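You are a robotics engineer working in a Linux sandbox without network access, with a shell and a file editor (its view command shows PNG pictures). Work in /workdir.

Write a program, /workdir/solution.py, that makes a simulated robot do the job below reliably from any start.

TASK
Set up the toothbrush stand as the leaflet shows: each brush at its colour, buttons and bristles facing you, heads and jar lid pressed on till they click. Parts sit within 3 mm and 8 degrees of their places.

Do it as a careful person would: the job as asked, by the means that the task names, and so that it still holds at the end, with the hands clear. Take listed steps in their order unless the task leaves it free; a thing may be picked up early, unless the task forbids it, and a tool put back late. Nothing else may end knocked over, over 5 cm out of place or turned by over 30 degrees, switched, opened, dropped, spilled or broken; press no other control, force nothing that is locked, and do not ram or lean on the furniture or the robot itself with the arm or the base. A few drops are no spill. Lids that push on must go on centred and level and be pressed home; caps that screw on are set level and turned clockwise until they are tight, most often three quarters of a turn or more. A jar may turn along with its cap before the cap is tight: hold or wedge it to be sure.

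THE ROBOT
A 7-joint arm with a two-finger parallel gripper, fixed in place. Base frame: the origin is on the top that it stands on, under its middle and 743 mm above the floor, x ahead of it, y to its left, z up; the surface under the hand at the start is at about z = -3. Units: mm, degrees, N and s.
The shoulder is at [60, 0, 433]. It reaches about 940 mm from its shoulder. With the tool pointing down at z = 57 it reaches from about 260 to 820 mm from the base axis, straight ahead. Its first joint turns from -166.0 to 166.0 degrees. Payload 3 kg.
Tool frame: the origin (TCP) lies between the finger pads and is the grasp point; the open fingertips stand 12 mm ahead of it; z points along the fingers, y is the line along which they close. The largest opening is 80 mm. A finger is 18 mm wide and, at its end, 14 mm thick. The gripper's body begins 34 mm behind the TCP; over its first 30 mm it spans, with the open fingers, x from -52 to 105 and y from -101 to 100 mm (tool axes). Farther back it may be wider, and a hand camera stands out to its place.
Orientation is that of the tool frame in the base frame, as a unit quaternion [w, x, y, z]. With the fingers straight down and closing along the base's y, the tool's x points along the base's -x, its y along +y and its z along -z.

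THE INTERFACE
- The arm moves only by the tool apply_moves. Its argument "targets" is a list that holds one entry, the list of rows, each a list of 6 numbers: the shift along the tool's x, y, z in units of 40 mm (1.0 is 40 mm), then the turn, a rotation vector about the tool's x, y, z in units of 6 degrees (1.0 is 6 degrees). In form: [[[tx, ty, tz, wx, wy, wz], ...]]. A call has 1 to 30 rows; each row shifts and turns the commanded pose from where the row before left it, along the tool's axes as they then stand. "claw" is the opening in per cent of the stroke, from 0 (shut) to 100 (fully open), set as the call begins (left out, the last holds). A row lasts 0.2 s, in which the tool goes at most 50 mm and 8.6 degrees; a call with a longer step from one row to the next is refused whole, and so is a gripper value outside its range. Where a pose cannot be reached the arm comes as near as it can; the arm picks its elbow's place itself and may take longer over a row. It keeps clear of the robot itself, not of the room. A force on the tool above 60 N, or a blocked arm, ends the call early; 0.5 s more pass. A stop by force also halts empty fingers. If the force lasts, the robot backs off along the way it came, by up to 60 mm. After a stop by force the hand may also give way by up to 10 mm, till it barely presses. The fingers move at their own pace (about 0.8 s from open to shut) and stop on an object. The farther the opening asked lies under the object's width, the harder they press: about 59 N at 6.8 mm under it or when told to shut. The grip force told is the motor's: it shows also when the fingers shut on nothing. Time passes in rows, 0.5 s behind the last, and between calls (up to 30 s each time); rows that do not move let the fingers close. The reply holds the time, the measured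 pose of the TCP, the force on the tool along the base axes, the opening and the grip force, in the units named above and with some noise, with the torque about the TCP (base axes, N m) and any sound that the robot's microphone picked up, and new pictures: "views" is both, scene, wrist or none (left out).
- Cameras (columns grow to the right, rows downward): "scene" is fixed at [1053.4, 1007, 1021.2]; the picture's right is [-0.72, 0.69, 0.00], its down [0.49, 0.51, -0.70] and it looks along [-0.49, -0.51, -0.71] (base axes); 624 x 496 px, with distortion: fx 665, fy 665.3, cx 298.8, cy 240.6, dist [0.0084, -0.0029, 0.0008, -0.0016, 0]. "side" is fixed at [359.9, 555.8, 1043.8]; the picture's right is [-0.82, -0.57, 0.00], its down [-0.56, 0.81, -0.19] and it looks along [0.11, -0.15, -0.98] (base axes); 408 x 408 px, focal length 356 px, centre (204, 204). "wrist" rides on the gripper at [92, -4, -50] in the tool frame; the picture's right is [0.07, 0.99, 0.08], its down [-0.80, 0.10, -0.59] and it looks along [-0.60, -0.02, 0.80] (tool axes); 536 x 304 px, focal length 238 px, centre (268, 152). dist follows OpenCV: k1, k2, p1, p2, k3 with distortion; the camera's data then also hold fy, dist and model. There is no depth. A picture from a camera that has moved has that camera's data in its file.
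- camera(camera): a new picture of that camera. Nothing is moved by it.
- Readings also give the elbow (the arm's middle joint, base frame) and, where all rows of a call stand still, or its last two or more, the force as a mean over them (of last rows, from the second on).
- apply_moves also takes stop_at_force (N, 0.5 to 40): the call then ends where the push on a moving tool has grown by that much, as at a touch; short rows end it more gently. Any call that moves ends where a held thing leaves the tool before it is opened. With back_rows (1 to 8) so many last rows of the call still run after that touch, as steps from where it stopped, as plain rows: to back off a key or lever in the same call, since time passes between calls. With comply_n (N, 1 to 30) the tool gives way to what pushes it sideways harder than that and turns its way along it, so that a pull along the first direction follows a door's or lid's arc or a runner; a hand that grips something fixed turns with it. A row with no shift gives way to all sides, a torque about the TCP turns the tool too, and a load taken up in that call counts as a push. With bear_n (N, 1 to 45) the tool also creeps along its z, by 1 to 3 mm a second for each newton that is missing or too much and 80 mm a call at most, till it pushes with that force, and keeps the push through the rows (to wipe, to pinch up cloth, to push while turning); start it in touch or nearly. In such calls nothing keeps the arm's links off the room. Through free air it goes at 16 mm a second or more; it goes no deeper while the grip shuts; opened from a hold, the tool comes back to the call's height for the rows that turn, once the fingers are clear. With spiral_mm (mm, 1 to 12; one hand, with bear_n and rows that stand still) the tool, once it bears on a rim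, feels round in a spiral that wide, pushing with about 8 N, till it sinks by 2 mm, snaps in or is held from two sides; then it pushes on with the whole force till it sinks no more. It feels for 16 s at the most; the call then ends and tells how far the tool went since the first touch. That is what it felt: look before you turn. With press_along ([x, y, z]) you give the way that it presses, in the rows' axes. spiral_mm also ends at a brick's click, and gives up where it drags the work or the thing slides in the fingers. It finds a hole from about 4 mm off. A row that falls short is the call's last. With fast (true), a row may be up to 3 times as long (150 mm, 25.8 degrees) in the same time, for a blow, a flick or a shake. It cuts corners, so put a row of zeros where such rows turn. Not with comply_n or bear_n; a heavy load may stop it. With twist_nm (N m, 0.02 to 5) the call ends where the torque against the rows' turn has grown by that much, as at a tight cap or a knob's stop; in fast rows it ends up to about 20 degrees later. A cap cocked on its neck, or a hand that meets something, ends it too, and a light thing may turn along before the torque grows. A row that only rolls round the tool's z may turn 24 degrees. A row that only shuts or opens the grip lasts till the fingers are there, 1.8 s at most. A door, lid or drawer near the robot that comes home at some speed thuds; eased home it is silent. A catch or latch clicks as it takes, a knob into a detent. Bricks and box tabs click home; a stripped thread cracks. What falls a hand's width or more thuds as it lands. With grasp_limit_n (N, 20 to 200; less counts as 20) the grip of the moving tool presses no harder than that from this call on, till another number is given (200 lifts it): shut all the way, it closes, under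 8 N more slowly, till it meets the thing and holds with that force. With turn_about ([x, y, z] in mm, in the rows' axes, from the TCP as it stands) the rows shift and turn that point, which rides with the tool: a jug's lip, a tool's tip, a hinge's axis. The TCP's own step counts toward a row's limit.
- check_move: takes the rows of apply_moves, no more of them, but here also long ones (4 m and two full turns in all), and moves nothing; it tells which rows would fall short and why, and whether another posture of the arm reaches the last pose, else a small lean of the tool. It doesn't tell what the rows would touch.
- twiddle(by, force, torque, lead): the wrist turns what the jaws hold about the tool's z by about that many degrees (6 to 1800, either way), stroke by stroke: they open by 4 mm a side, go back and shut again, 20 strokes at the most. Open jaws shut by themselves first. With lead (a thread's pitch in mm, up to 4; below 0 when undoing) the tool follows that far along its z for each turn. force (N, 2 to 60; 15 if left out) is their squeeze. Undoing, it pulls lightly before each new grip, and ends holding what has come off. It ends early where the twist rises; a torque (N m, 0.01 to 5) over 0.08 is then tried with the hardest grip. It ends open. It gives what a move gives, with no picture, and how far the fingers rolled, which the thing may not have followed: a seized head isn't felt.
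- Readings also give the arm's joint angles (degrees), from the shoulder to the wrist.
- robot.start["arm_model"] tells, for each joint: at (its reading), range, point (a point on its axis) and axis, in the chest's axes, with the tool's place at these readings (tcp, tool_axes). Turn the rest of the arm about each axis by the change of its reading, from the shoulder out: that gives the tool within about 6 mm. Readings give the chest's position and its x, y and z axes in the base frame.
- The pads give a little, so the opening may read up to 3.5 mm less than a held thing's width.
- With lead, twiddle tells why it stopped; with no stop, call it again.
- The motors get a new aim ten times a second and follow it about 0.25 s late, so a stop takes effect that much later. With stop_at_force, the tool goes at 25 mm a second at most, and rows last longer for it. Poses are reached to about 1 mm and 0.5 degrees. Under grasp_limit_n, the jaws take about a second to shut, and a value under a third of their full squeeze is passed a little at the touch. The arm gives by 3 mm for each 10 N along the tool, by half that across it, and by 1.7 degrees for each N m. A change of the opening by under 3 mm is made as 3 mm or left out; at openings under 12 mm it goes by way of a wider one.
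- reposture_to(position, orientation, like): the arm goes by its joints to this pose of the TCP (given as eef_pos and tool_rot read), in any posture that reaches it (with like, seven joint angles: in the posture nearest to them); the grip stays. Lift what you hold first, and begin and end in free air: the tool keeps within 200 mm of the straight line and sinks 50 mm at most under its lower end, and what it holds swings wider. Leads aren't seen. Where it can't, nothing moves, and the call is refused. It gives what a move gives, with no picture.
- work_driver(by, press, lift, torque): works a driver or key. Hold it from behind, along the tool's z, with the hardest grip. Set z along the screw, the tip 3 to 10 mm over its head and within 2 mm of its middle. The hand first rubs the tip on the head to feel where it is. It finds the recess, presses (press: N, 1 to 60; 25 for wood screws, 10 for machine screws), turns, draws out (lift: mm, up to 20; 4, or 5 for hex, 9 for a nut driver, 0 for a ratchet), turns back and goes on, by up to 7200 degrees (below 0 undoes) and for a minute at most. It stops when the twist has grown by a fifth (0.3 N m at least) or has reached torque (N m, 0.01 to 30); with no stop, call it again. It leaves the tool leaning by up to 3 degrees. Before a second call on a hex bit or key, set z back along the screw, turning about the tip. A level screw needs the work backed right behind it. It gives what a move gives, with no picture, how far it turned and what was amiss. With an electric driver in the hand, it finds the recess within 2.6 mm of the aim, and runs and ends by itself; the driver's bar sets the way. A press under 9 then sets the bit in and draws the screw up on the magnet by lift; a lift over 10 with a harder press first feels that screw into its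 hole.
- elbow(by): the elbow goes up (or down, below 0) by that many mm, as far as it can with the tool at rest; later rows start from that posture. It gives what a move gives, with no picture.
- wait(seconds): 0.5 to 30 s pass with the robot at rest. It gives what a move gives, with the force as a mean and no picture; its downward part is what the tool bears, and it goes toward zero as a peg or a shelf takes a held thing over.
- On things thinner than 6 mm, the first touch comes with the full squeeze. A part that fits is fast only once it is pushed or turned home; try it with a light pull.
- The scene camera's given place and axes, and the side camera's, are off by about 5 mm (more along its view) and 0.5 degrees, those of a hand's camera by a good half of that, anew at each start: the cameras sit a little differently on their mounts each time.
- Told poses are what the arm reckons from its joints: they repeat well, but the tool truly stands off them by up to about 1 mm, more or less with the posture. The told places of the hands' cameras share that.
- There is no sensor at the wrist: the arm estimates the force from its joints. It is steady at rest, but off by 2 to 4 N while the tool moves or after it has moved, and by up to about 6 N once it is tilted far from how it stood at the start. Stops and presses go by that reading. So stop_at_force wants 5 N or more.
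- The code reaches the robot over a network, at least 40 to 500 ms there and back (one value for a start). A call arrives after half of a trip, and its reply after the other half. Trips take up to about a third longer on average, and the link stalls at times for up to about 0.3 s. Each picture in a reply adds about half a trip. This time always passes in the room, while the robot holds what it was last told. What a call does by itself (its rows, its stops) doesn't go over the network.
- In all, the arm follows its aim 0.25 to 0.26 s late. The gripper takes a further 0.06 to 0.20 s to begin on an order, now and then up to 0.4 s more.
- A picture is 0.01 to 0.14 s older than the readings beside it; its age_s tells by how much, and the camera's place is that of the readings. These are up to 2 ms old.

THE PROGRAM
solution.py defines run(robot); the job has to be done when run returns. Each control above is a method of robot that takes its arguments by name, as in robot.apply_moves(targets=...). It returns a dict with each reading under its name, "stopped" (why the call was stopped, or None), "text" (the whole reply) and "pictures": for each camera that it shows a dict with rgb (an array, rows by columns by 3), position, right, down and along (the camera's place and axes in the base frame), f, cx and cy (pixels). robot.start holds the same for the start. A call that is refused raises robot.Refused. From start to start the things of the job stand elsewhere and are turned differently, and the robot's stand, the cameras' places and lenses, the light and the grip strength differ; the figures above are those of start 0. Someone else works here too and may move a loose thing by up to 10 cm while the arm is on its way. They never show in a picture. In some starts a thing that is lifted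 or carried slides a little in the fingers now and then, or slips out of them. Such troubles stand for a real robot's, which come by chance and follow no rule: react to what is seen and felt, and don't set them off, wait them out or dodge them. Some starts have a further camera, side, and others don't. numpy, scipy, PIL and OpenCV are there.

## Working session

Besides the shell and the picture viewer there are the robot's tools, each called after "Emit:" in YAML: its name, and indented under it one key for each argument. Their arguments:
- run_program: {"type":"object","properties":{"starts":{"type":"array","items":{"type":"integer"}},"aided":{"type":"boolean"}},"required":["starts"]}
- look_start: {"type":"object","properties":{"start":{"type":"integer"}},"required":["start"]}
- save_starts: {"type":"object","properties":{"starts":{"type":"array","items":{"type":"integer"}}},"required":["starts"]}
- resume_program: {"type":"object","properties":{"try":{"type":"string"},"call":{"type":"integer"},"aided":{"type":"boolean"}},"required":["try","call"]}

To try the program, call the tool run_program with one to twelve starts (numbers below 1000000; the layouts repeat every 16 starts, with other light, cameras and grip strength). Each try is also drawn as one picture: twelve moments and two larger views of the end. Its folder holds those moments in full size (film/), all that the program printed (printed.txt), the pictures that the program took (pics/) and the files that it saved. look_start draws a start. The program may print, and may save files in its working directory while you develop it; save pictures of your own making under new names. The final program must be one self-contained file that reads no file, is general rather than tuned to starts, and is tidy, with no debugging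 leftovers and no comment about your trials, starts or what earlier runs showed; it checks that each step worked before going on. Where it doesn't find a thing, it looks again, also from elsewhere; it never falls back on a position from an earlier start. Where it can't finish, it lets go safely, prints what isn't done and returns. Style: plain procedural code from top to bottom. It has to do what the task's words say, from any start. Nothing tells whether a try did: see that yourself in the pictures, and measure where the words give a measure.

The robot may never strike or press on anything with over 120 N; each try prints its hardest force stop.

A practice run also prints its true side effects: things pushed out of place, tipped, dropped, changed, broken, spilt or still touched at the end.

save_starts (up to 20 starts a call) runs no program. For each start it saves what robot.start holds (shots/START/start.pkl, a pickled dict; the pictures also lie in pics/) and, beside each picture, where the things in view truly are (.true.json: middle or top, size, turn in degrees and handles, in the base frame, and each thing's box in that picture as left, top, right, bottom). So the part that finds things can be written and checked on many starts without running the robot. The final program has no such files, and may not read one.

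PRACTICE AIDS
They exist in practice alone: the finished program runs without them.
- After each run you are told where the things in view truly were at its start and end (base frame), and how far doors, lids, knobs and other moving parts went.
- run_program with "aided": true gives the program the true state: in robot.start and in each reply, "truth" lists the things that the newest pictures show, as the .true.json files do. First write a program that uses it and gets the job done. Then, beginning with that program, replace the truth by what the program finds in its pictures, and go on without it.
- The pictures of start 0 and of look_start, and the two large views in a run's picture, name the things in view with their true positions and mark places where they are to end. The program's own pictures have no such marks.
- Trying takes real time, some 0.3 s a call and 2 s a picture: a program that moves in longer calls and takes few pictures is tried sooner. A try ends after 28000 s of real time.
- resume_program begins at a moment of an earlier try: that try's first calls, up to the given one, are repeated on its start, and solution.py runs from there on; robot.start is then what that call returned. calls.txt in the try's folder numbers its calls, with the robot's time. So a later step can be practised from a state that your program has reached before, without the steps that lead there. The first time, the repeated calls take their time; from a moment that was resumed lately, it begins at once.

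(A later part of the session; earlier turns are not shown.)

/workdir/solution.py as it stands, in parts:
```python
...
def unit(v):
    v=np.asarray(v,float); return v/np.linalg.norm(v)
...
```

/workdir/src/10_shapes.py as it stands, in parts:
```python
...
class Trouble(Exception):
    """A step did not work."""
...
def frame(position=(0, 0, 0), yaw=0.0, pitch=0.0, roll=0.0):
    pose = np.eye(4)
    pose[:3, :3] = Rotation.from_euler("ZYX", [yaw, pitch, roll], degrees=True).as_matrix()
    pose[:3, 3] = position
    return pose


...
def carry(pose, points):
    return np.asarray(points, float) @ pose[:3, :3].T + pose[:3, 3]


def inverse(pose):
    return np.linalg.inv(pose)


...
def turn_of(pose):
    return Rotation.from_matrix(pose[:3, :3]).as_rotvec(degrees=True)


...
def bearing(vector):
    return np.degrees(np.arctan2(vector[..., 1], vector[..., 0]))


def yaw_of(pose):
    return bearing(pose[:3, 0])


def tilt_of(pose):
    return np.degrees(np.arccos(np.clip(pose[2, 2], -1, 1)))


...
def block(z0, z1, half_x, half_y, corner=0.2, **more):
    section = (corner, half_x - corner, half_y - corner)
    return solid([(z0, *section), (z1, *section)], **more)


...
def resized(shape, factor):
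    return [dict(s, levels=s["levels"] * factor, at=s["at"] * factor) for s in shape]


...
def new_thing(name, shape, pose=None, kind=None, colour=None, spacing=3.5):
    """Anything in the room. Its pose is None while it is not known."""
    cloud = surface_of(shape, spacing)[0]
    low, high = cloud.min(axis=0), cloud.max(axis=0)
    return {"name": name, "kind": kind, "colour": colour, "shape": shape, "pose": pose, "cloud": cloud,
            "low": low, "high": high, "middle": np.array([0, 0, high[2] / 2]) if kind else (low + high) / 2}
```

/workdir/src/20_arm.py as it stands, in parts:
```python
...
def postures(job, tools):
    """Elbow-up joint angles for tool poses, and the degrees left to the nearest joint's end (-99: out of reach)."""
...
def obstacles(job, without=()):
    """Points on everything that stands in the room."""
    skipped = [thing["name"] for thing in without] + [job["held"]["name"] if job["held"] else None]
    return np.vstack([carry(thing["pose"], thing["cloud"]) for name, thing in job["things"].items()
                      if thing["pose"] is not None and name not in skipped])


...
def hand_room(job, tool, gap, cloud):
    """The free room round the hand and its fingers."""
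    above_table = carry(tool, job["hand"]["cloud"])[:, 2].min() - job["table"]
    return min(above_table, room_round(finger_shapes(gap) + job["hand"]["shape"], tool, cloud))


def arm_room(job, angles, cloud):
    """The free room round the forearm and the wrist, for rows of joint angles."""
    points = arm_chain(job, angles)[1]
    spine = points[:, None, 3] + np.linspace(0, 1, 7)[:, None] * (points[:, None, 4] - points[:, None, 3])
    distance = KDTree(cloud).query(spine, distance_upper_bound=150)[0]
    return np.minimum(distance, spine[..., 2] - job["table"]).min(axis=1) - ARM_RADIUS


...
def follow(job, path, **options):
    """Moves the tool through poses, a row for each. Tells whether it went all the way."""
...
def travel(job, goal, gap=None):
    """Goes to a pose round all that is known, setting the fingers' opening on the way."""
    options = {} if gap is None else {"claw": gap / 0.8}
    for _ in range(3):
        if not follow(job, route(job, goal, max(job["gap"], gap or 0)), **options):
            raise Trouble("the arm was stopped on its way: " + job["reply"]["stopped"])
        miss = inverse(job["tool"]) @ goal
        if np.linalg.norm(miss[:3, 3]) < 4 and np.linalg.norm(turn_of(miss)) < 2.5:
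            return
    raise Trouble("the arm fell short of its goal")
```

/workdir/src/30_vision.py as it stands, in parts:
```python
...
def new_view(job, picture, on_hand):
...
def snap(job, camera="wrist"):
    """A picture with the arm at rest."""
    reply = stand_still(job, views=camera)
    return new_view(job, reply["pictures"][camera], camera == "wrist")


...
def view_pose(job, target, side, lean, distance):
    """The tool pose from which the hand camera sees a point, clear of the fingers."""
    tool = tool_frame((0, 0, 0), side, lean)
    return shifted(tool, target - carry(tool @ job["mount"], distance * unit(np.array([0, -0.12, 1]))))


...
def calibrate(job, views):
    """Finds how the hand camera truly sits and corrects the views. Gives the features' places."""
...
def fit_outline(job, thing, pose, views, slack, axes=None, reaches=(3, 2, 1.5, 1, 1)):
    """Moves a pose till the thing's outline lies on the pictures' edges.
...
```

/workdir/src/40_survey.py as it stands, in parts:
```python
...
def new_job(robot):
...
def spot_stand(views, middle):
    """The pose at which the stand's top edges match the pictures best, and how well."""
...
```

```bash
cd /workdir/src && cat >> 40_survey.py <<'E'


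def outward_at(job, place):
    return bearing(place - job["shoulder"])


def first_usable(job, tools, gap):
    """The first of some tool poses that is in reach and has room round it."""
    angles, spare = postures(job, tools)
    cloud = obstacles(job)
    for tool, reachable in zip(tools, (spare > 4) & (arm_room(job, angles, cloud) > 15)):
        if reachable and hand_room(job, tool, gap, cloud) >= TRAVEL_ROOM:
            return tool
    raise Trouble("no pose for a picture is in reach")


def look_at(job, target, side, lean, distance):
    """A picture of a point, from as near the wished direction and distance as the arm can get."""
    changes = sorted(product(range(-170, 181, 10), (0, -12, 12, -24), (0, 50, 110)),
                     key=lambda c: abs(c[0]) + 1.5 * abs(c[1]) + 0.4 * c[2])
    tools = [view_pose(job, target, side + a, lean + b, distance + c) for a, b, c in changes]
    travel(job, first_usable(job, tools, 80), 80)
    return snap(job)


def spot_leaflet(job, places):
    """The leaflet as a slab through the features that lie in one steep plane above the table."""
    heights = places[:, 2] - job["table"]
    places = places[(heights > 25) & (heights < LEAFLET_HEIGHT)]
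    best = places[:0]
    for a, b, c in np.random.default_rng(0).choice(places, (600, 3)) if len(places) else ():
        normal = unit(np.cross(b - a, c - a))
        inside = places[np.abs((places - a) @ normal) < 5]
        if 0.3 < abs(normal[2]) < 0.7 and len(inside) > len(best):
            best = inside
    if len(best) < 15:
        return None
    middle = best.mean(axis=0)
    back = np.linalg.svd(best - middle, full_matrices=False)[2][2]
    back *= -np.sign(back[2])
    pose = frame(middle, bearing(back) - 90, 0, np.degrees(np.arcsin(back[2])))
    left, right = np.percentile(carry(inverse(pose), best)[:, 0], (2, 98))
    half_width = max(LEAFLET_WIDTH - 10 - (right - left) / 2, LEAFLET_WIDTH / 2)
    pose = pose @ frame(((left + right) / 2, 0, (job["table"] - middle[2]) / pose[2, 2]))
    return new_thing("leaflet", [block(0, LEAFLET_HEIGHT / pose[2, 2], half_width, 2)], pose, spacing=10)


def survey_stand(job):
    """Finds the stand, the table's height, the parts' size and the leaflet, from above all that may be there."""
    scene = new_view(job, job["robot"].start["pictures"]["scene"], False)
    eye, along = scene["pose"][:3, 3], scene["pose"][:3, 2]
    middle = eye - along * eye[2] / along[2]
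    pose, match = spot_stand([scene], middle)
    views = []
    for turn in (0, 30, -30):
        target = pose[:3, 3] if match > 0.35 else middle
        job["table"] = LEAFLET_HEIGHT + 40
        for side, lean in ((100, 15), (170, 35), (240, 25), (305, 10), (365, 22)):
            views.append(look_at(job, target, outward_at(job, target) + side + turn, lean, 420))
        places = calibrate(job, views)
        pose, match = spot_stand(views, target)
        stand = new_thing("stand", SHAPES["stand"])
        pose, support, job["size"] = fit_outline(job, stand, pose, views, (5, 5, 8, 0, 0, 3, 4),
                                                 reaches=(5, 4, 3, 3, 2, 2, 1.5, 1))
        job["table"] = pose[2, 3]
        leaflet = spot_leaflet(job, places)
        if support > 0.4 and leaflet:
            job["things"]["stand"] = new_thing("stand", resized(SHAPES["stand"], job["size"]), pose, "stand")
            job["things"]["leaflet"] = leaflet
            return views
    raise Trouble("the stand and its leaflet were not found")
E
cat > ../dev/ex4.py <<'E'
import pickle
np.set_printoptions(precision=2,suppress=True,linewidth=170)
def slim(v): return {k:v[k] for k in ('rgb','told','on_hand','pose','tool','gap','focal','centre')}
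def run(robot):
    job=new_job(robot)
    T={t['name']:t for t in robot.start['truth']}
    global note
    old=note
    def note(job,r):
        for t in r.get('truth') or []: T[t['name']]=t
        print(r['clock'],r['eef_pos'],r['joint angles'],r['stopped'])
        return old(job,r)
    views=survey_stand(job)
    st=job['things']['stand']; L=job['things']['leaflet']
    res=['stand',st['pose'][:3,3],yaw_of(st['pose']),job['size'],'leaflet',L['pose'][:3,3],yaw_of(L['pose']),tilt_of(L['pose']),L['high'],'cam',job['camera_error'][:3,3],turn_of(job['camera_error'])]
    scenes=[snap(job,'scene')]
    for key,sides in ((('toothbrush h',),((290,5),(220,10),(110,5))),(('cup','tube','timer','jar','rail'),((110,10),(200,25),(300,10)))):
        c=np.mean([t['centre'] for n,t in T.items() if any(k in n for k in key)],0)
        for side,lean in sides:
            views.append(look_at(job,c,outward_at(job,c)+side,lean,290))
        scenes.append(snap(job,'scene'))
    places=calibrate(job,views)
    print(*res); print('cam2',job['camera_error'][:3,3],turn_of(job['camera_error']),len(places))
    pickle.dump(dict(start=robot.start,views=[slim(v) for v in views],scenes=[slim(v) for v in scenes],truth=T,stand=st['pose'],size=job['size']),open('survey.pkl','wb'))
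E
cat [1-4]*.py ../dev/ex4.py > ../solution.py
```

```text
(no output)
```

Emit:
run_program:
  starts: [2,8]
  aided: true

```text
start 2: the program ran to its end; ended at 56 s after 25 calls; force stops 0; side effects: none; picture: runs/005_start2/film.png
truly, at the start (base frame, mm): toothbrush stand middle [462.0, 244.0, 16.0], turned 123.0 degrees; white brush rail middle [323.0, 422.0, 14.0], turned 34.0 degrees; red toothbrush handle middle [573.0, -25.0, 76.0], turned -108.0 degrees; red toothbrush head middle [652.0, -47.0, 43.0], turned 106.0 degrees; yellow toothbrush handle middle [605.0, -72.0, 76.0], turned -41.0 degrees; yellow toothbrush head middle [646.0, 21.0, 43.0], turned 110.0 degrees; green toothbrush handle middle [541.0, 23.0, 76.0], turned 95.0 degrees; green toothbrush head middle [689.0, -102.0, 43.0], turned 142.0 degrees; blue toothbrush handle middle [637.0, -119.0, 76.0], turned -17.0 degrees; blue toothbrush head middle [613.0, 82.0, 43.0], turned 105.0 degrees; teal rinsing cup middle [181.0, 497.0, 43.0], turned -37.0 degrees; pink toothpaste tube middle [226.0, 437.0, 62.0], turned 74.0 degrees; orange sand timer middle [273.0, 558.0, 42.0], turned -83.0 degrees; white floss pick jar middle [315.0, 489.0, 27.0], turned 49.0 degrees; bamboo jar lid middle [328.0, 558.0, 14.0], turned 89.0 degrees; brush stand leaflet middle [192.0, 142.0, 129.0], turned 122.0 degrees
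truly, at the end (base frame, mm): toothbrush stand middle [462.0, 244.0, 16.0], turned 123.0 degrees; white brush rail middle [323.0, 422.0, 14.0], turned 34.0 degrees; red toothbrush handle middle [573.0, -25.0, 76.0], turned -108.0 degrees; red toothbrush head middle [652.0, -47.0, 43.0], turned 106.0 degrees; yellow toothbrush handle middle [605.0, -72.0, 76.0], turned -41.0 degrees; yellow toothbrush head middle [646.0, 21.0, 43.0], turned 110.0 degrees; green toothbrush handle middle [541.0, 23.0, 76.0], turned 95.0 degrees; green toothbrush head middle [689.0, -102.0, 43.0], turned 142.0 degrees; blue toothbrush handle middle [637.0, -119.0, 76.0], turned -17.0 degrees; blue toothbrush head middle [613.0, 82.0, 43.0], turned 105.0 degrees; teal rinsing cup middle [181.0, 497.0, 43.0], turned -37.0 degrees; pink toothpaste tube middle [226.0, 437.0, 62.0], turned 74.0 degrees; orange sand timer middle [273.0, 558.0, 42.0], turned -83.0 degrees; white floss pick jar middle [315.0, 489.0, 27.0], turned 49.0 degrees; bamboo jar lid middle [328.0, 558.0, 14.0], turned 89.0 degrees; rinsing things board middle [277.0, 474.0, 1.0], turned 121.0 degrees
4.2 [469.1, 253.4, 342.6] [-7.9, -2.7, 35.3, 134.7, 20.3, 53.5, 61.0] None
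5.1 [469.0, 253.2, 342.8] [-7.9, -2.8, 35.3, 134.7, 20.3, 53.5, 61.0] None
8.6 [488.4, 296.9, 335.9] [-4.9, 18.9, 41.3, 111.2, -7.1, 77.0, 16.9] None
9.4 [488.3, 296.9, 335.9] [-4.9, 18.8, 41.3, 111.2, -7.0, 77.0, 17.0] None
12.9 [408.3, 323.7, 334.5] [-0.7, 7.9, 51.0, 125.4, -24.3, 71.0, -29.9] None
13.7 [408.5, 323.8, 334.5] [-0.7, 7.9, 51.0, 125.3, -24.3, 71.0, -29.8] None
17.0 [440.2, 220.3, 342.1] [-0.4, -16.1, 33.2, 150.1, 1.1, 37.4, -127.1] None
18.0 [440.3, 220.2, 342.3] [-0.4, -16.1, 33.3, 150.1, 1.0, 37.5, -126.9] None
21.0 [406.8, 190.9, 338.5] [27.9, -25.3, 2.4, 167.8, 15.1, 15.9, -201.7] None
21.9 [406.8, 190.9, 338.3] [27.8, -25.2, 2.5, 167.8, 15.0, 16.0, -201.5] None
24.5 [406.8, 190.9, 338.3] [27.8, -25.2, 2.5, 167.8, 15.0, 16.0, -201.5] None
28.9 [602.6, -38.1, 277.6] [2.7, 11.4, -5.9, 129.2, -5.7, 38.1, -105.6] None
29.8 [602.5, -37.9, 277.7] [2.7, 11.4, -5.9, 129.3, -5.7, 38.0, -105.7] None
32.9 [620.8, -5.9, 277.9] [12.1, 17.9, -11.7, 117.8, -3.0, 52.8, -33.9] None
33.8 [620.9, -5.8, 278.2] [12.1, 17.8, -11.6, 117.8, -3.0, 52.7, -34.0] None
37.8 [637.0, -21.6, 278.6] [18.4, 18.5, -22.1, 119.2, 15.9, 46.3, 59.0] None
38.7 [636.9, -21.7, 278.5] [18.3, 18.5, -22.1, 119.2, 15.9, 46.3, 58.8] None
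39.6 [636.9, -21.7, 278.6] [18.3, 18.5, -22.1, 119.2, 15.9, 46.3, 58.8] None
43.7 [290.6, 511.4, 253.6] [54.7, 18.7, 9.2, 121.6, 9.3, 44.3, 60.0] None
44.6 [290.7, 511.1, 253.9] [54.6, 18.6, 9.3, 121.8, 9.5, 44.2, 59.8] None
48.6 [260.2, 566.6, 240.0] [57.3, 37.9, 18.4, 91.8, -16.8, 77.6, -4.7] None
49.5 [260.2, 566.7, 240.2] [57.3, 37.9, 18.4, 91.8, -16.7, 77.5, -4.6] None
53.7 [260.0, 472.9, 252.3] [32.9, 11.9, 34.3, 136.8, -30.2, 31.5, -94.5] None
54.6 [260.0, 472.9, 251.9] [32.9, 11.9, 34.2, 136.8, -30.2, 31.6, -94.4] None
55.5 [260.0, 472.9, 252.0] [32.9, 11.9, 34.2, 136.8, -30.2, 31.6, -94.4] None
stand [462.42 244.58  -3.82] 122.9278901166097 1.025609167085799 leaflet [288.   175.29  -3.82] 121.95176733783693 30.00666027773555 [257.53   2.   311.79] cam [-2.13  1.17  0.36] [-0.1  -0.11 -0.12]
cam2 [-1.97  1.    1.86] [-0.1  -0.15  0.01] 855

start 8: the program ran to its end; ended at 58 s after 25 calls; force stops 0; side effects: none; picture: runs/005_start8/film.png
truly, at the start (base frame, mm): toothbrush stand middle [389.0, 370.0, 11.0], turned 145.0 degrees; white brush rail middle [259.0, 576.0, 10.0], turned 50.0 degrees; red toothbrush handle middle [525.0, 182.0, 71.0], turned 120.0 degrees; red toothbrush head middle [659.0, 129.0, 38.0], turned 135.0 degrees; yellow toothbrush handle middle [633.0, 53.0, 71.0], turned 156.0 degrees; yellow toothbrush head middle [701.0, 114.0, 38.0], turned 152.0 degrees; green toothbrush handle middle [597.0, 96.0, 71.0], turned -54.0 degrees; green toothbrush head middle [613.0, 214.0, 38.0], turned 141.0 degrees; blue toothbrush handle middle [561.0, 139.0, 71.0], turned -130.0 degrees; blue toothbrush head middle [579.0, 215.0, 38.0], turned 80.0 degrees; teal rinsing cup middle [119.0, 631.0, 39.0],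 turned 130.0 degrees; pink toothpaste tube middle [189.0, 581.0, 56.0], turned -2.0 degrees; orange sand timer middle [141.0, 688.0, 37.0], turned 64.0 degrees; white floss pick jar middle [218.0, 657.0, 23.0], turned 54.0 degrees; bamboo jar lid middle [232.0, 728.0, 10.0], turned 27.0 degrees; brush stand leaflet middle [157.0, 258.0, 125.0], turned 135.0 degrees
truly, at the end (base frame, mm): toothbrush stand middle [389.0, 370.0, 11.0], turned 145.0 degrees; white brush rail middle [259.0, 576.0, 10.0], turned 50.0 degrees; red toothbrush handle middle [525.0, 182.0, 71.0], turned 120.0 degrees; red toothbrush head middle [659.0, 129.0, 38.0], turned 135.0 degrees; yellow toothbrush handle middle [633.0, 53.0, 71.0], turned 156.0 degrees; yellow toothbrush head middle [701.0, 114.0, 38.0], turned 152.0 degrees; green toothbrush handle middle [597.0, 96.0, 71.0], turned -54.0 degrees; green toothbrush head middle [613.0, 214.0, 38.0], turned 141.0 degrees; blue toothbrush handle middle [561.0, 139.0, 71.0], turned -130.0 degrees; blue toothbrush head middle [579.0, 215.0, 38.0], turned 80.0 degrees; teal rinsing cup middle [119.0, 631.0, 39.0], turned 130.0 degrees; pink toothpaste tube middle [189.0, 581.0, 56.0], turned -2.0 degrees; orange sand timer middle [141.0, 688.0, 37.0], turned 64.0 degrees; white floss pick jar middle [218.0, 657.0, 23.0], turned 54.0 degrees; bamboo jar lid middle [232.0, 728.0, 10.0], turned 27.0 degrees; rinsing things board middle [197.0, 619.0, -3.0], turned 140.0 degrees
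2.9 [359.9, 391.1, 333.0] [56.6, 0.0, -8.2, 133.9, 19.6, 50.7, 66.6] None
3.9 [359.6, 391.3, 332.8] [56.7, 0.0, -8.2, 133.9, 19.5, 50.6, 66.6] None
7.5 [414.4, 381.7, 334.1] [51.2, 14.8, -5.5, 111.3, 4.2, 76.8, 5.1] None
8.5 [415.1, 381.7, 333.9] [51.2, 14.9, -5.4, 111.1, 4.0, 76.8, 4.8] None
12.1 [401.4, 413.3, 333.9] [57.6, 12.9, -1.1, 115.4, -20.7, 68.8, -41.6] None
13.2 [401.4, 413.3, 333.8] [57.6, 12.9, -1.1, 115.4, -20.7, 68.8, -41.7] None
16.6 [461.9, 391.8, 328.7] [43.8, 7.2, 1.9, 127.4, -12.9, 40.1, -119.1] None
17.6 [462.0, 391.6, 328.9] [43.8, 7.2, 1.9, 127.4, -12.9, 40.1, -118.9] None
20.9 [382.0, 388.8, 334.3] [46.0, -5.3, 4.9, 149.2, 6.3, 14.0, -188.5] None
22.0 [382.1, 388.8, 334.2] [46.0, -5.3, 4.9, 149.2, 6.2, 14.1, -188.3] None
24.6 [382.1, 388.7, 334.2] [46.0, -5.3, 4.9, 149.2, 6.2, 14.1, -188.3] None
29.2 [637.8, 116.0, 259.7] [31.9, 20.8, -20.0, 120.1, 4.0, 38.6, -114.8] None
30.2 [637.7, 116.3, 260.2] [31.9, 20.7, -20.0, 120.1, 3.9, 38.7, -114.9] None
33.4 [603.5, 121.4, 262.4] [45.4, 21.5, -32.4, 119.3, 6.6, 50.2, -45.1] None
34.5 [603.4, 121.4, 262.3] [45.4, 21.5, -32.3, 119.3, 6.5, 50.2, -45.3] None
38.7 [579.2, 170.7, 259.8] [62.7, 21.2, -45.8, 125.5, 28.4, 44.3, 52.8] None
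39.7 [579.3, 170.6, 259.9] [62.6, 21.2, -45.8, 125.5, 28.4, 44.4, 52.6] None
40.9 [579.3, 170.6, 259.8] [62.6, 21.2, -45.8, 125.5, 28.4, 44.4, 52.6] None
44.9 [174.7, 633.9, 237.0] [93.2, 33.4, -17.3, 101.6, 24.2, 52.5, 54.1] None
46.0 [174.6, 633.7, 237.1] [93.1, 33.3, -17.3, 101.8, 24.3, 52.3, 54.1] None
50.2 [195.6, 677.8, 236.4] [85.1, 56.4, -7.3, 57.9, -1.9, 89.5, -18.2] None
51.3 [195.5, 677.6, 236.1] [85.1, 56.4, -7.4, 57.9, -1.8, 89.5, -18.1] None
55.7 [210.9, 658.2, 238.1] [70.7, 33.7, 8.6, 101.7, -20.4, 41.7, -105.8] None
56.7 [210.6, 658.2, 238.0] [70.7, 33.7, 8.6, 101.7, -20.3, 41.7, -105.8] None
57.9 [210.5, 658.2, 238.0] [70.7, 33.7, 8.6, 101.7, -20.3, 41.7, -105.8] None
stand [389.76 370.1   -8.75] 145.36258670234952 0.9899726620519321 leaflet [237.38 319.74  -8.75] 134.45836745091697 29.909208968076033 [252.08   2.   311.48] cam [ 2.41 -3.59 -0.86] [0.09 0.15 0.22]
cam2 [ 2.31 -3.6  -3.18] [0.1  0.15 0.24] 436
```

```bash
cd /workdir/src && python3 - <<'E'
s=open('20_arm.py').read()
s=s.replace('''    for _ in range(3):
        if not follow(job, route''','''    for _ in range(3):
        if abs(job["reply"]["joint angles"][2]) > 25:
            note(job, job["robot"].elbow(by=100))
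        if not follow(job, route''')
open('20_arm.py','w').write(s)
s=open('../dev/ex4.py').read()
s=s.replace('''        scenes.append(snap(job,'scene'))
''','''        if len(key)==1:
            scenes.append(snap(job,'scene'))
            c=st['pose'][:3,3]
            for side,lean in ((130,25),(230,5)): views.append(look_at(job,c,outward_at(job,c)+side,lean,230))
''').replace("((110,10),(200,25),(300,10))","((300,10),(200,25),(110,10))").replace("print(r['clock'],r['eef_pos'],r['joint angles'],r['stopped'])","log.append(r['text'])").replace("    global note","    log=[]\n    global note").replace("truth=T,","truth=T,log=log,leaflet=L,").replace("print(*res); ","")
open('../dev/ex4.py','w').write(s)
E
cat [1-4]*.py ../dev/ex4.py > ../solution.py
```

```text
(no output)
```

Emit:
run_program:
  starts: [17,19,20,21,22,23,28,29]
  aided: true

```text
start 17: the program ran to its end; ended at 62 s after 31 calls; force stops 0; side effects: none; picture: runs/006_start17/film.png
truly, at the start (base frame, mm): toothbrush stand middle [398.0, 458.0, 11.0], turned -163.0 degrees; white brush rail middle [134.0, 428.0, 10.0], turned 83.0 degrees; red toothbrush handle middle [771.0, 418.0, 70.0], turned 87.0 degrees; red toothbrush head middle [649.0, 449.0, 38.0], turned -144.0 degrees; yellow toothbrush handle middle [660.0, 403.0, 70.0], turned 45.0 degrees; yellow toothbrush head middle [744.0, 515.0, 38.0], turned -147.0 degrees; green toothbrush handle middle [602.0, 365.0, 70.0], turned 15.0 degrees; green toothbrush head middle [609.0, 450.0, 38.0], turned -125.0 degrees; blue toothbrush handle middle [715.0, 410.0, 70.0], turned 117.0 degrees; blue toothbrush head middle [694.0, 494.0, 38.0], turned -173.0 degrees; teal rinsing cup middle [3.0, 381.0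, 38.0], turned 62.0 degrees; pink toothpaste tube middle [66.0, 375.0, 56.0], turned 131.0 degrees; orange sand timer middle [8.0, 469.0, 36.0], turned -81.0 degrees; white floss pick jar middle [71.0, 468.0, 22.0], turned -12.0 degrees; bamboo jar lid middle [33.0, 525.0, 10.0], turned 71.0 degrees; brush stand leaflet middle [473.0, 136.0, 125.0], turned 174.0 degrees
truly, at the end (base frame, mm): toothbrush stand middle [398.0, 458.0, 11.0], turned -163.0 degrees; white brush rail middle [134.0, 428.0, 10.0], turned 83.0 degrees; red toothbrush handle middle [771.0, 418.0, 70.0], turned 87.0 degrees; red toothbrush head middle [649.0, 449.0, 38.0], turned -144.0 degrees; yellow toothbrush handle middle [660.0, 403.0, 70.0], turned 45.0 degrees; yellow toothbrush head middle [744.0, 515.0, 38.0], turned -147.0 degrees; green toothbrush handle middle [602.0, 365.0, 70.0], turned 15.0 degrees; green toothbrush head middle [609.0, 450.0, 38.0], turned -125.0 degrees; blue toothbrush handle middle [715.0, 410.0, 70.0], turned 117.0 degrees; blue toothbrush head middle [694.0, 494.0, 38.0], turned -173.0 degrees; teal rinsing cup middle [3.0, 381.0, 38.0], turned 62.0 degrees; pink toothpaste tube middle [66.0, 375.0, 56.0], turned 131.0 degrees; orange sand timer middle [8.0, 469.0, 36.0], turned -81.0 degrees; white floss pick jar middle [71.0, 468.0, 22.0], turned -12.0 degrees; bamboo jar lid middle [33.0, 525.0, 10.0], turned 71.0 degrees; rinsing things board middle [63.0, 429.0, -3.0], turned 169.0 degrees
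cam2 [-2.94 -1.06  4.12] [ 0.07  0.19 -0.12] 540

start 19: the program ran to its end; ended at 64 s after 31 calls; force stops 0; side effects: none; picture: runs/006_start19/film.png
truly, at the start (base frame, mm): toothbrush stand middle [559.0, 130.0, 11.0], turned 137.0 degrees; white brush rail middle [374.0, 304.0, 10.0], turned 61.0 degrees; red toothbrush handle middle [780.0, -8.0, 70.0], turned 143.0 degrees; red toothbrush head middle [812.0, 50.0, 38.0], turned 81.0 degrees; yellow toothbrush handle middle [745.0, 35.0, 70.0], turned 48.0 degrees; yellow toothbrush head middle [789.0, 70.0, 38.0], turned 142.0 degrees; green toothbrush handle middle [815.0, -51.0, 70.0], turned -105.0 degrees; green toothbrush head middle [862.0, -18.0, 38.0], turned 148.0 degrees; blue toothbrush handle middle [849.0, -93.0, 70.0], turned 153.0 degrees; blue toothbrush head middle [898.0, -31.0, 38.0], turned 166.0 degrees; teal rinsing cup middle [220.0, 354.0, 38.0], turned -44.0 degrees; pink toothpaste tube middle [264.0, 325.0, 55.0], turned -101.0 degrees; orange sand timer middle [245.0, 438.0, 36.0], turned -84.0 degrees; white floss pick jar middle [294.0, 387.0, 22.0], turned 112.0 degrees; bamboo jar lid middle [278.0, 471.0, 10.0], turned 117.0 degrees; brush stand leaflet middle [425.0, -79.0, 125.0], turned 134.0 degrees
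truly, at the end (base frame, mm): toothbrush stand middle [559.0, 130.0, 11.0], turned 137.0 degrees; white brush rail middle [374.0, 304.0, 10.0], turned 61.0 degrees; red toothbrush handle middle [780.0, -8.0, 70.0], turned 143.0 degrees; red toothbrush head middle [812.0, 50.0, 38.0], turned 81.0 degrees; yellow toothbrush handle middle [745.0, 35.0, 70.0], turned 48.0 degrees; yellow toothbrush head middle [789.0, 70.0, 38.0], turned 142.0 degrees; green toothbrush handle middle [815.0, -51.0, 70.0], turned -105.0 degrees; green toothbrush head middle [862.0, -18.0, 38.0], turned 148.0 degrees; blue toothbrush handle middle [849.0, -93.0, 70.0], turned 153.0 degrees; blue toothbrush head middle [898.0, -31.0, 38.0], turned 166.0 degrees; teal rinsing cup middle [220.0, 354.0, 38.0], turned -44.0 degrees; pink toothpaste tube middle [264.0, 325.0, 55.0], turned -101.0 degrees; orange sand timer middle [245.0, 438.0, 36.0], turned -84.0 degrees; white floss pick jar middle [294.0, 387.0, 22.0], turned 112.0 degrees; bamboo jar lid middle [278.0, 471.0, 10.0], turned 117.0 degrees; rinsing things board middle [308.0, 362.0, -3.0], turned 151.0 degrees
cam2 [ 1.96 -1.06 -1.86] [-0.1   0.01  0.06] 580

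start 20: the program ran to its end; ended at 63 s after 31 calls; force stops 0; side effects: none; picture: runs/006_start20/film.png
truly, at the start (base frame, mm): toothbrush stand middle [329.0, 354.0, 13.0], turned 134.0 degrees; white brush rail middle [265.0, 626.0, 12.0], turned 61.0 degrees; red toothbrush handle middle [591.0, 89.0, 70.0], turned 124.0 degrees; red toothbrush head middle [686.0, 101.0, 39.0], turned 162.0 degrees; yellow toothbrush handle middle [558.0, 132.0, 70.0], turned 21.0 degrees; yellow toothbrush head middle [619.0, 163.0, 39.0], turned 125.0 degrees; green toothbrush handle middle [624.0, 45.0, 70.0], turned 29.0 degrees; green toothbrush head middle [627.0, 113.0, 39.0], turned 131.0 degrees; blue toothbrush handle middle [525.0, 175.0, 70.0], turned -177.0 degrees; blue toothbrush head middle [589.0, 208.0, 39.0], turned 120.0 degrees; teal rinsing cup middle [109.0, 639.0, 39.0], turned 73.0 degrees; pink toothpaste tube middle [194.0, 604.0, 57.0], turned -146.0 degrees; orange sand timer middle [144.0, 705.0, 38.0], turned -34.0 degrees; white floss pick jar middle [221.0, 701.0, 24.0], turned 173.0 degrees; bamboo jar lid middle [177.0, 752.0, 12.0], turned 141.0 degrees; rinsing things board middle [203.0, 661.0, -1.0], turned 151.0 degrees
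truly, at the end (base frame, mm): toothbrush stand middle [329.0, 354.0, 13.0], turned 134.0 degrees; white brush rail middle [265.0, 626.0, 12.0], turned 61.0 degrees; red toothbrush handle middle [591.0, 89.0, 70.0], turned 124.0 degrees; red toothbrush head middle [686.0, 101.0, 39.0], turned 162.0 degrees; yellow toothbrush handle middle [558.0, 132.0, 70.0], turned 21.0 degrees; yellow toothbrush head middle [619.0, 163.0, 39.0], turned 125.0 degrees; green toothbrush handle middle [624.0, 45.0, 70.0], turned 29.0 degrees; green toothbrush head middle [627.0, 113.0, 39.0], turned 131.0 degrees; blue toothbrush handle middle [525.0, 175.0, 70.0], turned -177.0 degrees; blue toothbrush head middle [589.0, 208.0, 39.0], turned 120.0 degrees; teal rinsing cup middle [109.0, 639.0, 39.0], turned 73.0 degrees; pink toothpaste tube middle [194.0, 604.0, 57.0], turned -146.0 degrees; orange sand timer middle [144.0, 705.0, 38.0], turned -34.0 degrees; white floss pick jar middle [221.0, 701.0, 24.0], turned 173.0 degrees; bamboo jar lid middle [177.0, 752.0, 12.0], turned 141.0 degrees; rinsing things board middle [203.0, 661.0, -1.0], turned 151.0 degrees
cam2 [ 1.39 -0.73  2.47] [-0.22  0.1   0.1 ] 736

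start 21: the program ran to its end; ended at 61 s after 29 calls; force stops 0; side effects: none; picture: runs/006_start21/film.png
truly, at the start (base frame, mm): toothbrush stand middle [361.0, 321.0, 12.0], turned 152.0 degrees; white brush rail middle [153.0, 548.0, 11.0], turned 26.0 degrees; red toothbrush handle middle [645.0, 94.0, 72.0], turned -78.0 degrees; red toothbrush head middle [667.0, 161.0, 39.0], turned -179.0 degrees; yellow toothbrush handle middle [502.0, 182.0, 72.0], turned 177.0 degrees; yellow toothbrush head middle [618.0, 183.0, 39.0], turned 156.0 degrees; green toothbrush handle middle [597.0, 123.0, 72.0], turned -32.0 degrees; green toothbrush head middle [590.0, 230.0, 39.0], turned 149.0 degrees; blue toothbrush handle middle [550.0, 153.0, 72.0], turned -116.0 degrees; blue toothbrush head middle [529.0, 228.0, 39.0], turned 136.0 degrees; teal rinsing cup middle [60.0, 646.0, 39.0], turned -109.0 degrees; pink toothpaste tube middle [90.0, 579.0, 57.0], turned 154.0 degrees; orange sand timer middle [120.0, 696.0, 38.0], turned -168.0 degrees; white floss pick jar middle [139.0, 617.0, 23.0], turned 111.0 degrees; bamboo jar lid middle [158.0, 735.0, 11.0], turned -165.0 degrees; toothbrush board middle [589.0, 162.0, 4.0], turned 148.0 degrees
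truly, at the end (base frame, mm): toothbrush stand middle [361.0, 321.0, 12.0], turned 152.0 degrees; white brush rail middle [153.0, 548.0, 11.0], turned 26.0 degrees; red toothbrush handle middle [645.0, 94.0, 72.0], turned -78.0 degrees; red toothbrush head middle [667.0, 161.0, 39.0], turned -179.0 degrees; yellow toothbrush handle middle [502.0, 182.0, 72.0], turned 177.0 degrees; yellow toothbrush head middle [618.0, 183.0, 39.0], turned 156.0 degrees; green toothbrush handle middle [597.0, 123.0, 72.0], turned -32.0 degrees; green toothbrush head middle [590.0, 230.0, 39.0], turned 149.0 degrees; blue toothbrush handle middle [550.0, 153.0, 72.0], turned -116.0 degrees; blue toothbrush head middle [529.0, 228.0, 39.0], turned 136.0 degrees; teal rinsing cup middle [60.0, 646.0, 39.0], turned -109.0 degrees; pink toothpaste tube middle [90.0, 579.0, 57.0], turned 154.0 degrees; orange sand timer middle [120.0, 696.0, 38.0], turned -168.0 degrees; white floss pick jar middle [139.0, 617.0, 23.0], turned 111.0 degrees; bamboo jar lid middle [158.0, 735.0, 11.0], turned -165.0 degrees; rinsing things board middle [126.0, 620.0, -2.0], turned 125.0 degrees
cam2 [-0.76  1.1  -5.44] [ 0.02  0.39 -0.09] 724

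start 22: the program ran to its end; ended at 67 s after 33 calls; force stops 0; side effects: none; picture: runs/006_start22/film.png
truly, at the start (base frame, mm): toothbrush stand middle [443.0, 336.0, 14.0], turned -175.0 degrees; white brush rail middle [177.0, 350.0, 13.0], turned 104.0 degrees; red toothbrush handle middle [630.0, 213.0, 75.0], turned -143.0 degrees; red toothbrush head middle [821.0, 208.0, 42.0], turned 148.0 degrees; yellow toothbrush handle middle [735.0, 169.0, 75.0], turned -22.0 degrees; yellow toothbrush head middle [654.0, 256.0, 42.0], turned -170.0 degrees; green toothbrush handle middle [788.0, 147.0, 75.0], turned 180.0 degrees; green toothbrush head middle [785.0, 228.0, 42.0], turned 162.0 degrees; blue toothbrush handle middle [683.0, 191.0, 75.0], turned 48.0 degrees; blue toothbrush head middle [686.0, 250.0, 42.0], turned 171.0 degrees; teal rinsing cup middle [47.0, 260.0, 42.0], turned -77.0 degrees; pink toothpaste tube middle [143.0, 271.0, 60.0], turned 96.0 degrees; orange sand timer middle [21.0, 311.0, 41.0], turned -47.0 degrees; white floss pick jar middle [77.0, 365.0, 26.0], turned 146.0 degrees; bamboo jar lid middle [32.0, 413.0, 13.0], turned -4.0 degrees; brush stand leaflet middle [437.0, -39.0, 127.0], turned 166.0 degrees
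truly, at the end (base frame, mm): toothbrush stand middle [443.0, 336.0, 14.0], turned -175.0 degrees; white brush rail middle [177.0, 350.0, 13.0], turned 104.0 degrees; red toothbrush handle middle [630.0, 213.0, 75.0], turned -143.0 degrees; red toothbrush head middle [821.0, 208.0, 42.0], turned 148.0 degrees; yellow toothbrush handle middle [735.0, 169.0, 75.0], turned -22.0 degrees; yellow toothbrush head middle [654.0, 256.0, 42.0], turned -170.0 degrees; green toothbrush handle middle [788.0, 147.0, 75.0], turned 180.0 degrees; green toothbrush head middle [785.0, 228.0, 42.0], turned 162.0 degrees; blue toothbrush handle middle [683.0, 191.0, 75.0], turned 48.0 degrees; blue toothbrush head middle [686.0, 250.0, 42.0], turned 171.0 degrees; teal rinsing cup middle [47.0, 260.0, 42.0], turned -77.0 degrees; pink toothpaste tube middle [143.0, 271.0, 60.0], turned 96.0 degrees; orange sand timer middle [21.0, 311.0, 41.0], turned -47.0 degrees; white floss pick jar middle [77.0, 365.0, 26.0], turned 146.0 degrees; bamboo jar lid middle [32.0, 413.0, 13.0], turned -4.0 degrees; rinsing things board middle [115.0, 335.0, 0.0], turned -165.0 degrees
cam2 [-1.68 -2.56 -0.85] [-0.08  0.04  0.15] 690

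start 23: the program ran to its end; ended at 69 s after 31 calls; force stops 0; side effects: none; picture: runs/006_start23/film.png
truly, at the start (base frame, mm): toothbrush stand middle [466.0, 294.0, 17.0], turned 121.0 degrees; white brush rail middle [267.0, 476.0, 16.0], turned 35.0 degrees; red toothbrush handle middle [568.0, 117.0, 75.0], turned -47.0 degrees; red toothbrush head middle [648.0, 105.0, 43.0], turned 94.0 degrees; yellow toothbrush handle middle [601.0, 74.0, 75.0], turned -69.0 degrees; yellow toothbrush head middle [734.0, 40.0, 43.0], turned 120.0 degrees; green toothbrush handle middle [668.0, -10.0, 75.0], turned 116.0 degrees; green toothbrush head middle [610.0, 151.0, 43.0], turned 123.0 degrees; blue toothbrush handle middle [635.0, 32.0, 75.0], turned -101.0 degrees; blue toothbrush head middle [689.0, 105.0, 43.0], turned 124.0 degrees; teal rinsing cup middle [167.0, 587.0, 43.0], turned -117.0 degrees; pink toothpaste tube middle [202.0, 525.0, 61.0], turned -113.0 degrees; orange sand timer middle [242.0, 628.0, 42.0], turned -166.0 degrees; white floss pick jar middle [251.0, 560.0, 28.0], turned -74.0 degrees; bamboo jar lid middle [289.0, 653.0, 16.0], turned -175.0 degrees; brush stand leaflet middle [319.0, 66.0, 132.0], turned 127.0 degrees
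truly, at the end (base frame, mm): toothbrush stand middle [466.0, 294.0, 17.0], turned 121.0 degrees; white brush rail middle [267.0, 476.0, 16.0], turned 35.0 degrees; red toothbrush handle middle [568.0, 117.0, 75.0], turned -47.0 degrees; red toothbrush head middle [648.0, 105.0, 43.0], turned 94.0 degrees; yellow toothbrush handle middle [601.0, 74.0, 75.0], turned -69.0 degrees; yellow toothbrush head middle [734.0, 40.0, 43.0], turned 120.0 degrees; green toothbrush handle middle [668.0, -10.0, 75.0], turned 116.0 degrees; green toothbrush head middle [610.0, 151.0, 43.0], turned 123.0 degrees; blue toothbrush handle middle [635.0, 32.0, 75.0], turned -101.0 degrees; blue toothbrush head middle [689.0, 105.0, 43.0], turned 124.0 degrees; teal rinsing cup middle [167.0, 587.0, 43.0], turned -117.0 degrees; pink toothpaste tube middle [202.0, 525.0, 61.0], turned -113.0 degrees; orange sand timer middle [242.0, 628.0, 42.0], turned -166.0 degrees; white floss pick jar middle [251.0, 560.0, 28.0], turned -74.0 degrees; bamboo jar lid middle [289.0, 653.0, 16.0], turned -175.0 degrees; rinsing things board middle [244.0, 541.0, 4.0], turned 120.0 degrees
cam2 [-0.39  3.66  1.51] [-0.14  0.29  0.11] 1065

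start 28: the program ran to its end; ended at 75 s after 33 calls; force stops 0; side effects: none; picture: runs/006_start28/film.png
truly, at the start (base frame, mm): toothbrush stand middle [482.0, 161.0, 17.0], turned 118.0 degrees; white brush rail middle [392.0, 479.0, 16.0], turned 51.0 degrees; red toothbrush handle middle [650.0, -92.0, 75.0], turned 11.0 degrees; red toothbrush head middle [699.0, -80.0, 44.0], turned 121.0 degrees; yellow toothbrush handle middle [678.0, -138.0, 75.0], turned -83.0 degrees; yellow toothbrush head middle [647.0, 51.0, 44.0], turned 128.0 degrees; green toothbrush handle middle [592.0, 1.0, 75.0], turned 137.0 degrees; green toothbrush head middle [733.0, -93.0, 44.0], turned 133.0 degrees; blue toothbrush handle middle [605.0, -70.0, 75.0], turned 42.0 degrees; blue toothbrush head middle [670.0, 3.0, 44.0], turned 142.0 degrees; teal rinsing cup middle [244.0, 518.0, 43.0], turned 176.0 degrees; pink toothpaste tube middle [302.0, 465.0, 61.0], turned -174.0 degrees; orange sand timer middle [312.0, 573.0, 42.0], turned -82.0 degrees; white floss pick jar middle [353.0, 549.0, 28.0], turned 67.0 degrees; bamboo jar lid middle [384.0, 619.0, 16.0], turned -149.0 degrees; blue whale t-shirt middle [251.0, -377.0, 29.0], its own corners (two of the hem, then the upper outer ends) [[273.0, -351.0, 7.0], [247.0, -359.0, 0.0], [157.0, -334.0, 0.0], [326.0, -449.0, 0.0]], the middle of its top edge [222.0, -414.0, 0.0], 21% lying open
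truly, at the end (base frame, mm): toothbrush stand middle [482.0, 161.0, 17.0], turned 118.0 degrees; white brush rail middle [392.0, 479.0, 16.0], turned 51.0 degrees; red toothbrush handle middle [650.0, -92.0, 75.0], turned 11.0 degrees; red toothbrush head middle [699.0, -80.0, 44.0], turned 121.0 degrees; yellow toothbrush handle middle [678.0, -138.0, 75.0], turned -83.0 degrees; yellow toothbrush head middle [647.0, 51.0, 44.0], turned 128.0 degrees; green toothbrush handle middle [592.0, 1.0, 75.0], turned 137.0 degrees; green toothbrush head middle [733.0, -93.0, 44.0], turned 133.0 degrees; blue toothbrush handle middle [605.0, -70.0, 75.0], turned 42.0 degrees; blue toothbrush head middle [670.0, 3.0, 44.0], turned 142.0 degrees; teal rinsing cup middle [244.0, 518.0, 43.0], turned 176.0 degrees; pink toothpaste tube middle [302.0, 465.0, 61.0], turned -174.0 degrees; orange sand timer middle [312.0, 573.0, 42.0], turned -82.0 degrees; white floss pick jar middle [353.0, 549.0, 28.0], turned 67.0 degrees; bamboo jar lid middle [384.0, 619.0, 16.0], turned -149.0 degrees; rinsing things board middle [345.0, 511.0, 3.0], turned 140.0 degrees
cam2 [ 3.51 -3.12 -4.03] [-0.19 -0.01 -0.05] 845

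start 29: the program ran to its end; ended at 64 s after 29 calls; force stops 0; side effects: none; picture: runs/006_start29/film.png
truly, at the start (base frame, mm): toothbrush stand middle [491.0, 290.0, 13.0], turned 103.0 degrees; white brush rail middle [302.0, 506.0, 10.0], turned -83.0 degrees; red toothbrush handle middle [837.0, 132.0, 72.0], turned -98.0 degrees; red toothbrush head middle [724.0, 274.0, 40.0], turned 174.0 degrees; yellow toothbrush handle middle [744.0, 193.0, 72.0], turned 35.0 degrees; yellow toothbrush head middle [766.0, 235.0, 40.0], turned 140.0 degrees; green toothbrush handle middle [790.0, 163.0, 72.0], turned -20.0 degrees; green toothbrush head middle [810.0, 222.0, 40.0], turned 159.0 degrees; blue toothbrush handle middle [697.0, 224.0, 72.0], turned -22.0 degrees; blue toothbrush head middle [882.0, 204.0, 40.0], turned 168.0 degrees; teal rinsing cup middle [182.0, 446.0, 39.0], turned -125.0 degrees; pink toothpaste tube middle [250.0, 457.0, 57.0], turned -12.0 degrees; orange sand timer middle [144.0, 485.0, 37.0], turned -50.0 degrees; white floss pick jar middle [209.0, 524.0, 23.0], turned -65.0 degrees; bamboo jar lid middle [166.0, 590.0, 10.0], turned -169.0 degrees; brush stand leaflet middle [366.0, 74.0, 126.0], turned 144.0 degrees
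truly, at the end (base frame, mm): toothbrush stand middle [491.0, 290.0, 13.0], turned 103.0 degrees; white brush rail middle [302.0, 506.0, 10.0], turned -83.0 degrees; red toothbrush handle middle [837.0, 132.0, 72.0], turned -98.0 degrees; red toothbrush head middle [724.0, 274.0, 40.0], turned 174.0 degrees; yellow toothbrush handle middle [744.0, 193.0, 72.0], turned 35.0 degrees; yellow toothbrush head middle [766.0, 235.0, 40.0], turned 140.0 degrees; green toothbrush handle middle [790.0, 163.0, 72.0], turned -20.0 degrees; green toothbrush head middle [810.0, 222.0, 40.0], turned 159.0 degrees; blue toothbrush handle middle [697.0, 224.0, 72.0], turned -22.0 degrees; blue toothbrush head middle [882.0, 204.0, 40.0], turned 168.0 degrees; teal rinsing cup middle [182.0, 446.0, 39.0], turned -125.0 degrees; pink toothpaste tube middle [250.0, 457.0, 57.0], turned -12.0 degrees; orange sand timer middle [144.0, 485.0, 37.0], turned -50.0 degrees; white floss pick jar middle [209.0, 524.0, 23.0], turned -65.0 degrees; bamboo jar lid middle [166.0, 590.0, 10.0], turned -169.0 degrees; rinsing things board middle [232.0, 491.0, -2.0], turned -168.0 degrees
cam2 [-0.48 -1.08  0.17] [ 0.38 -0.09 -0.5 ] 982
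```

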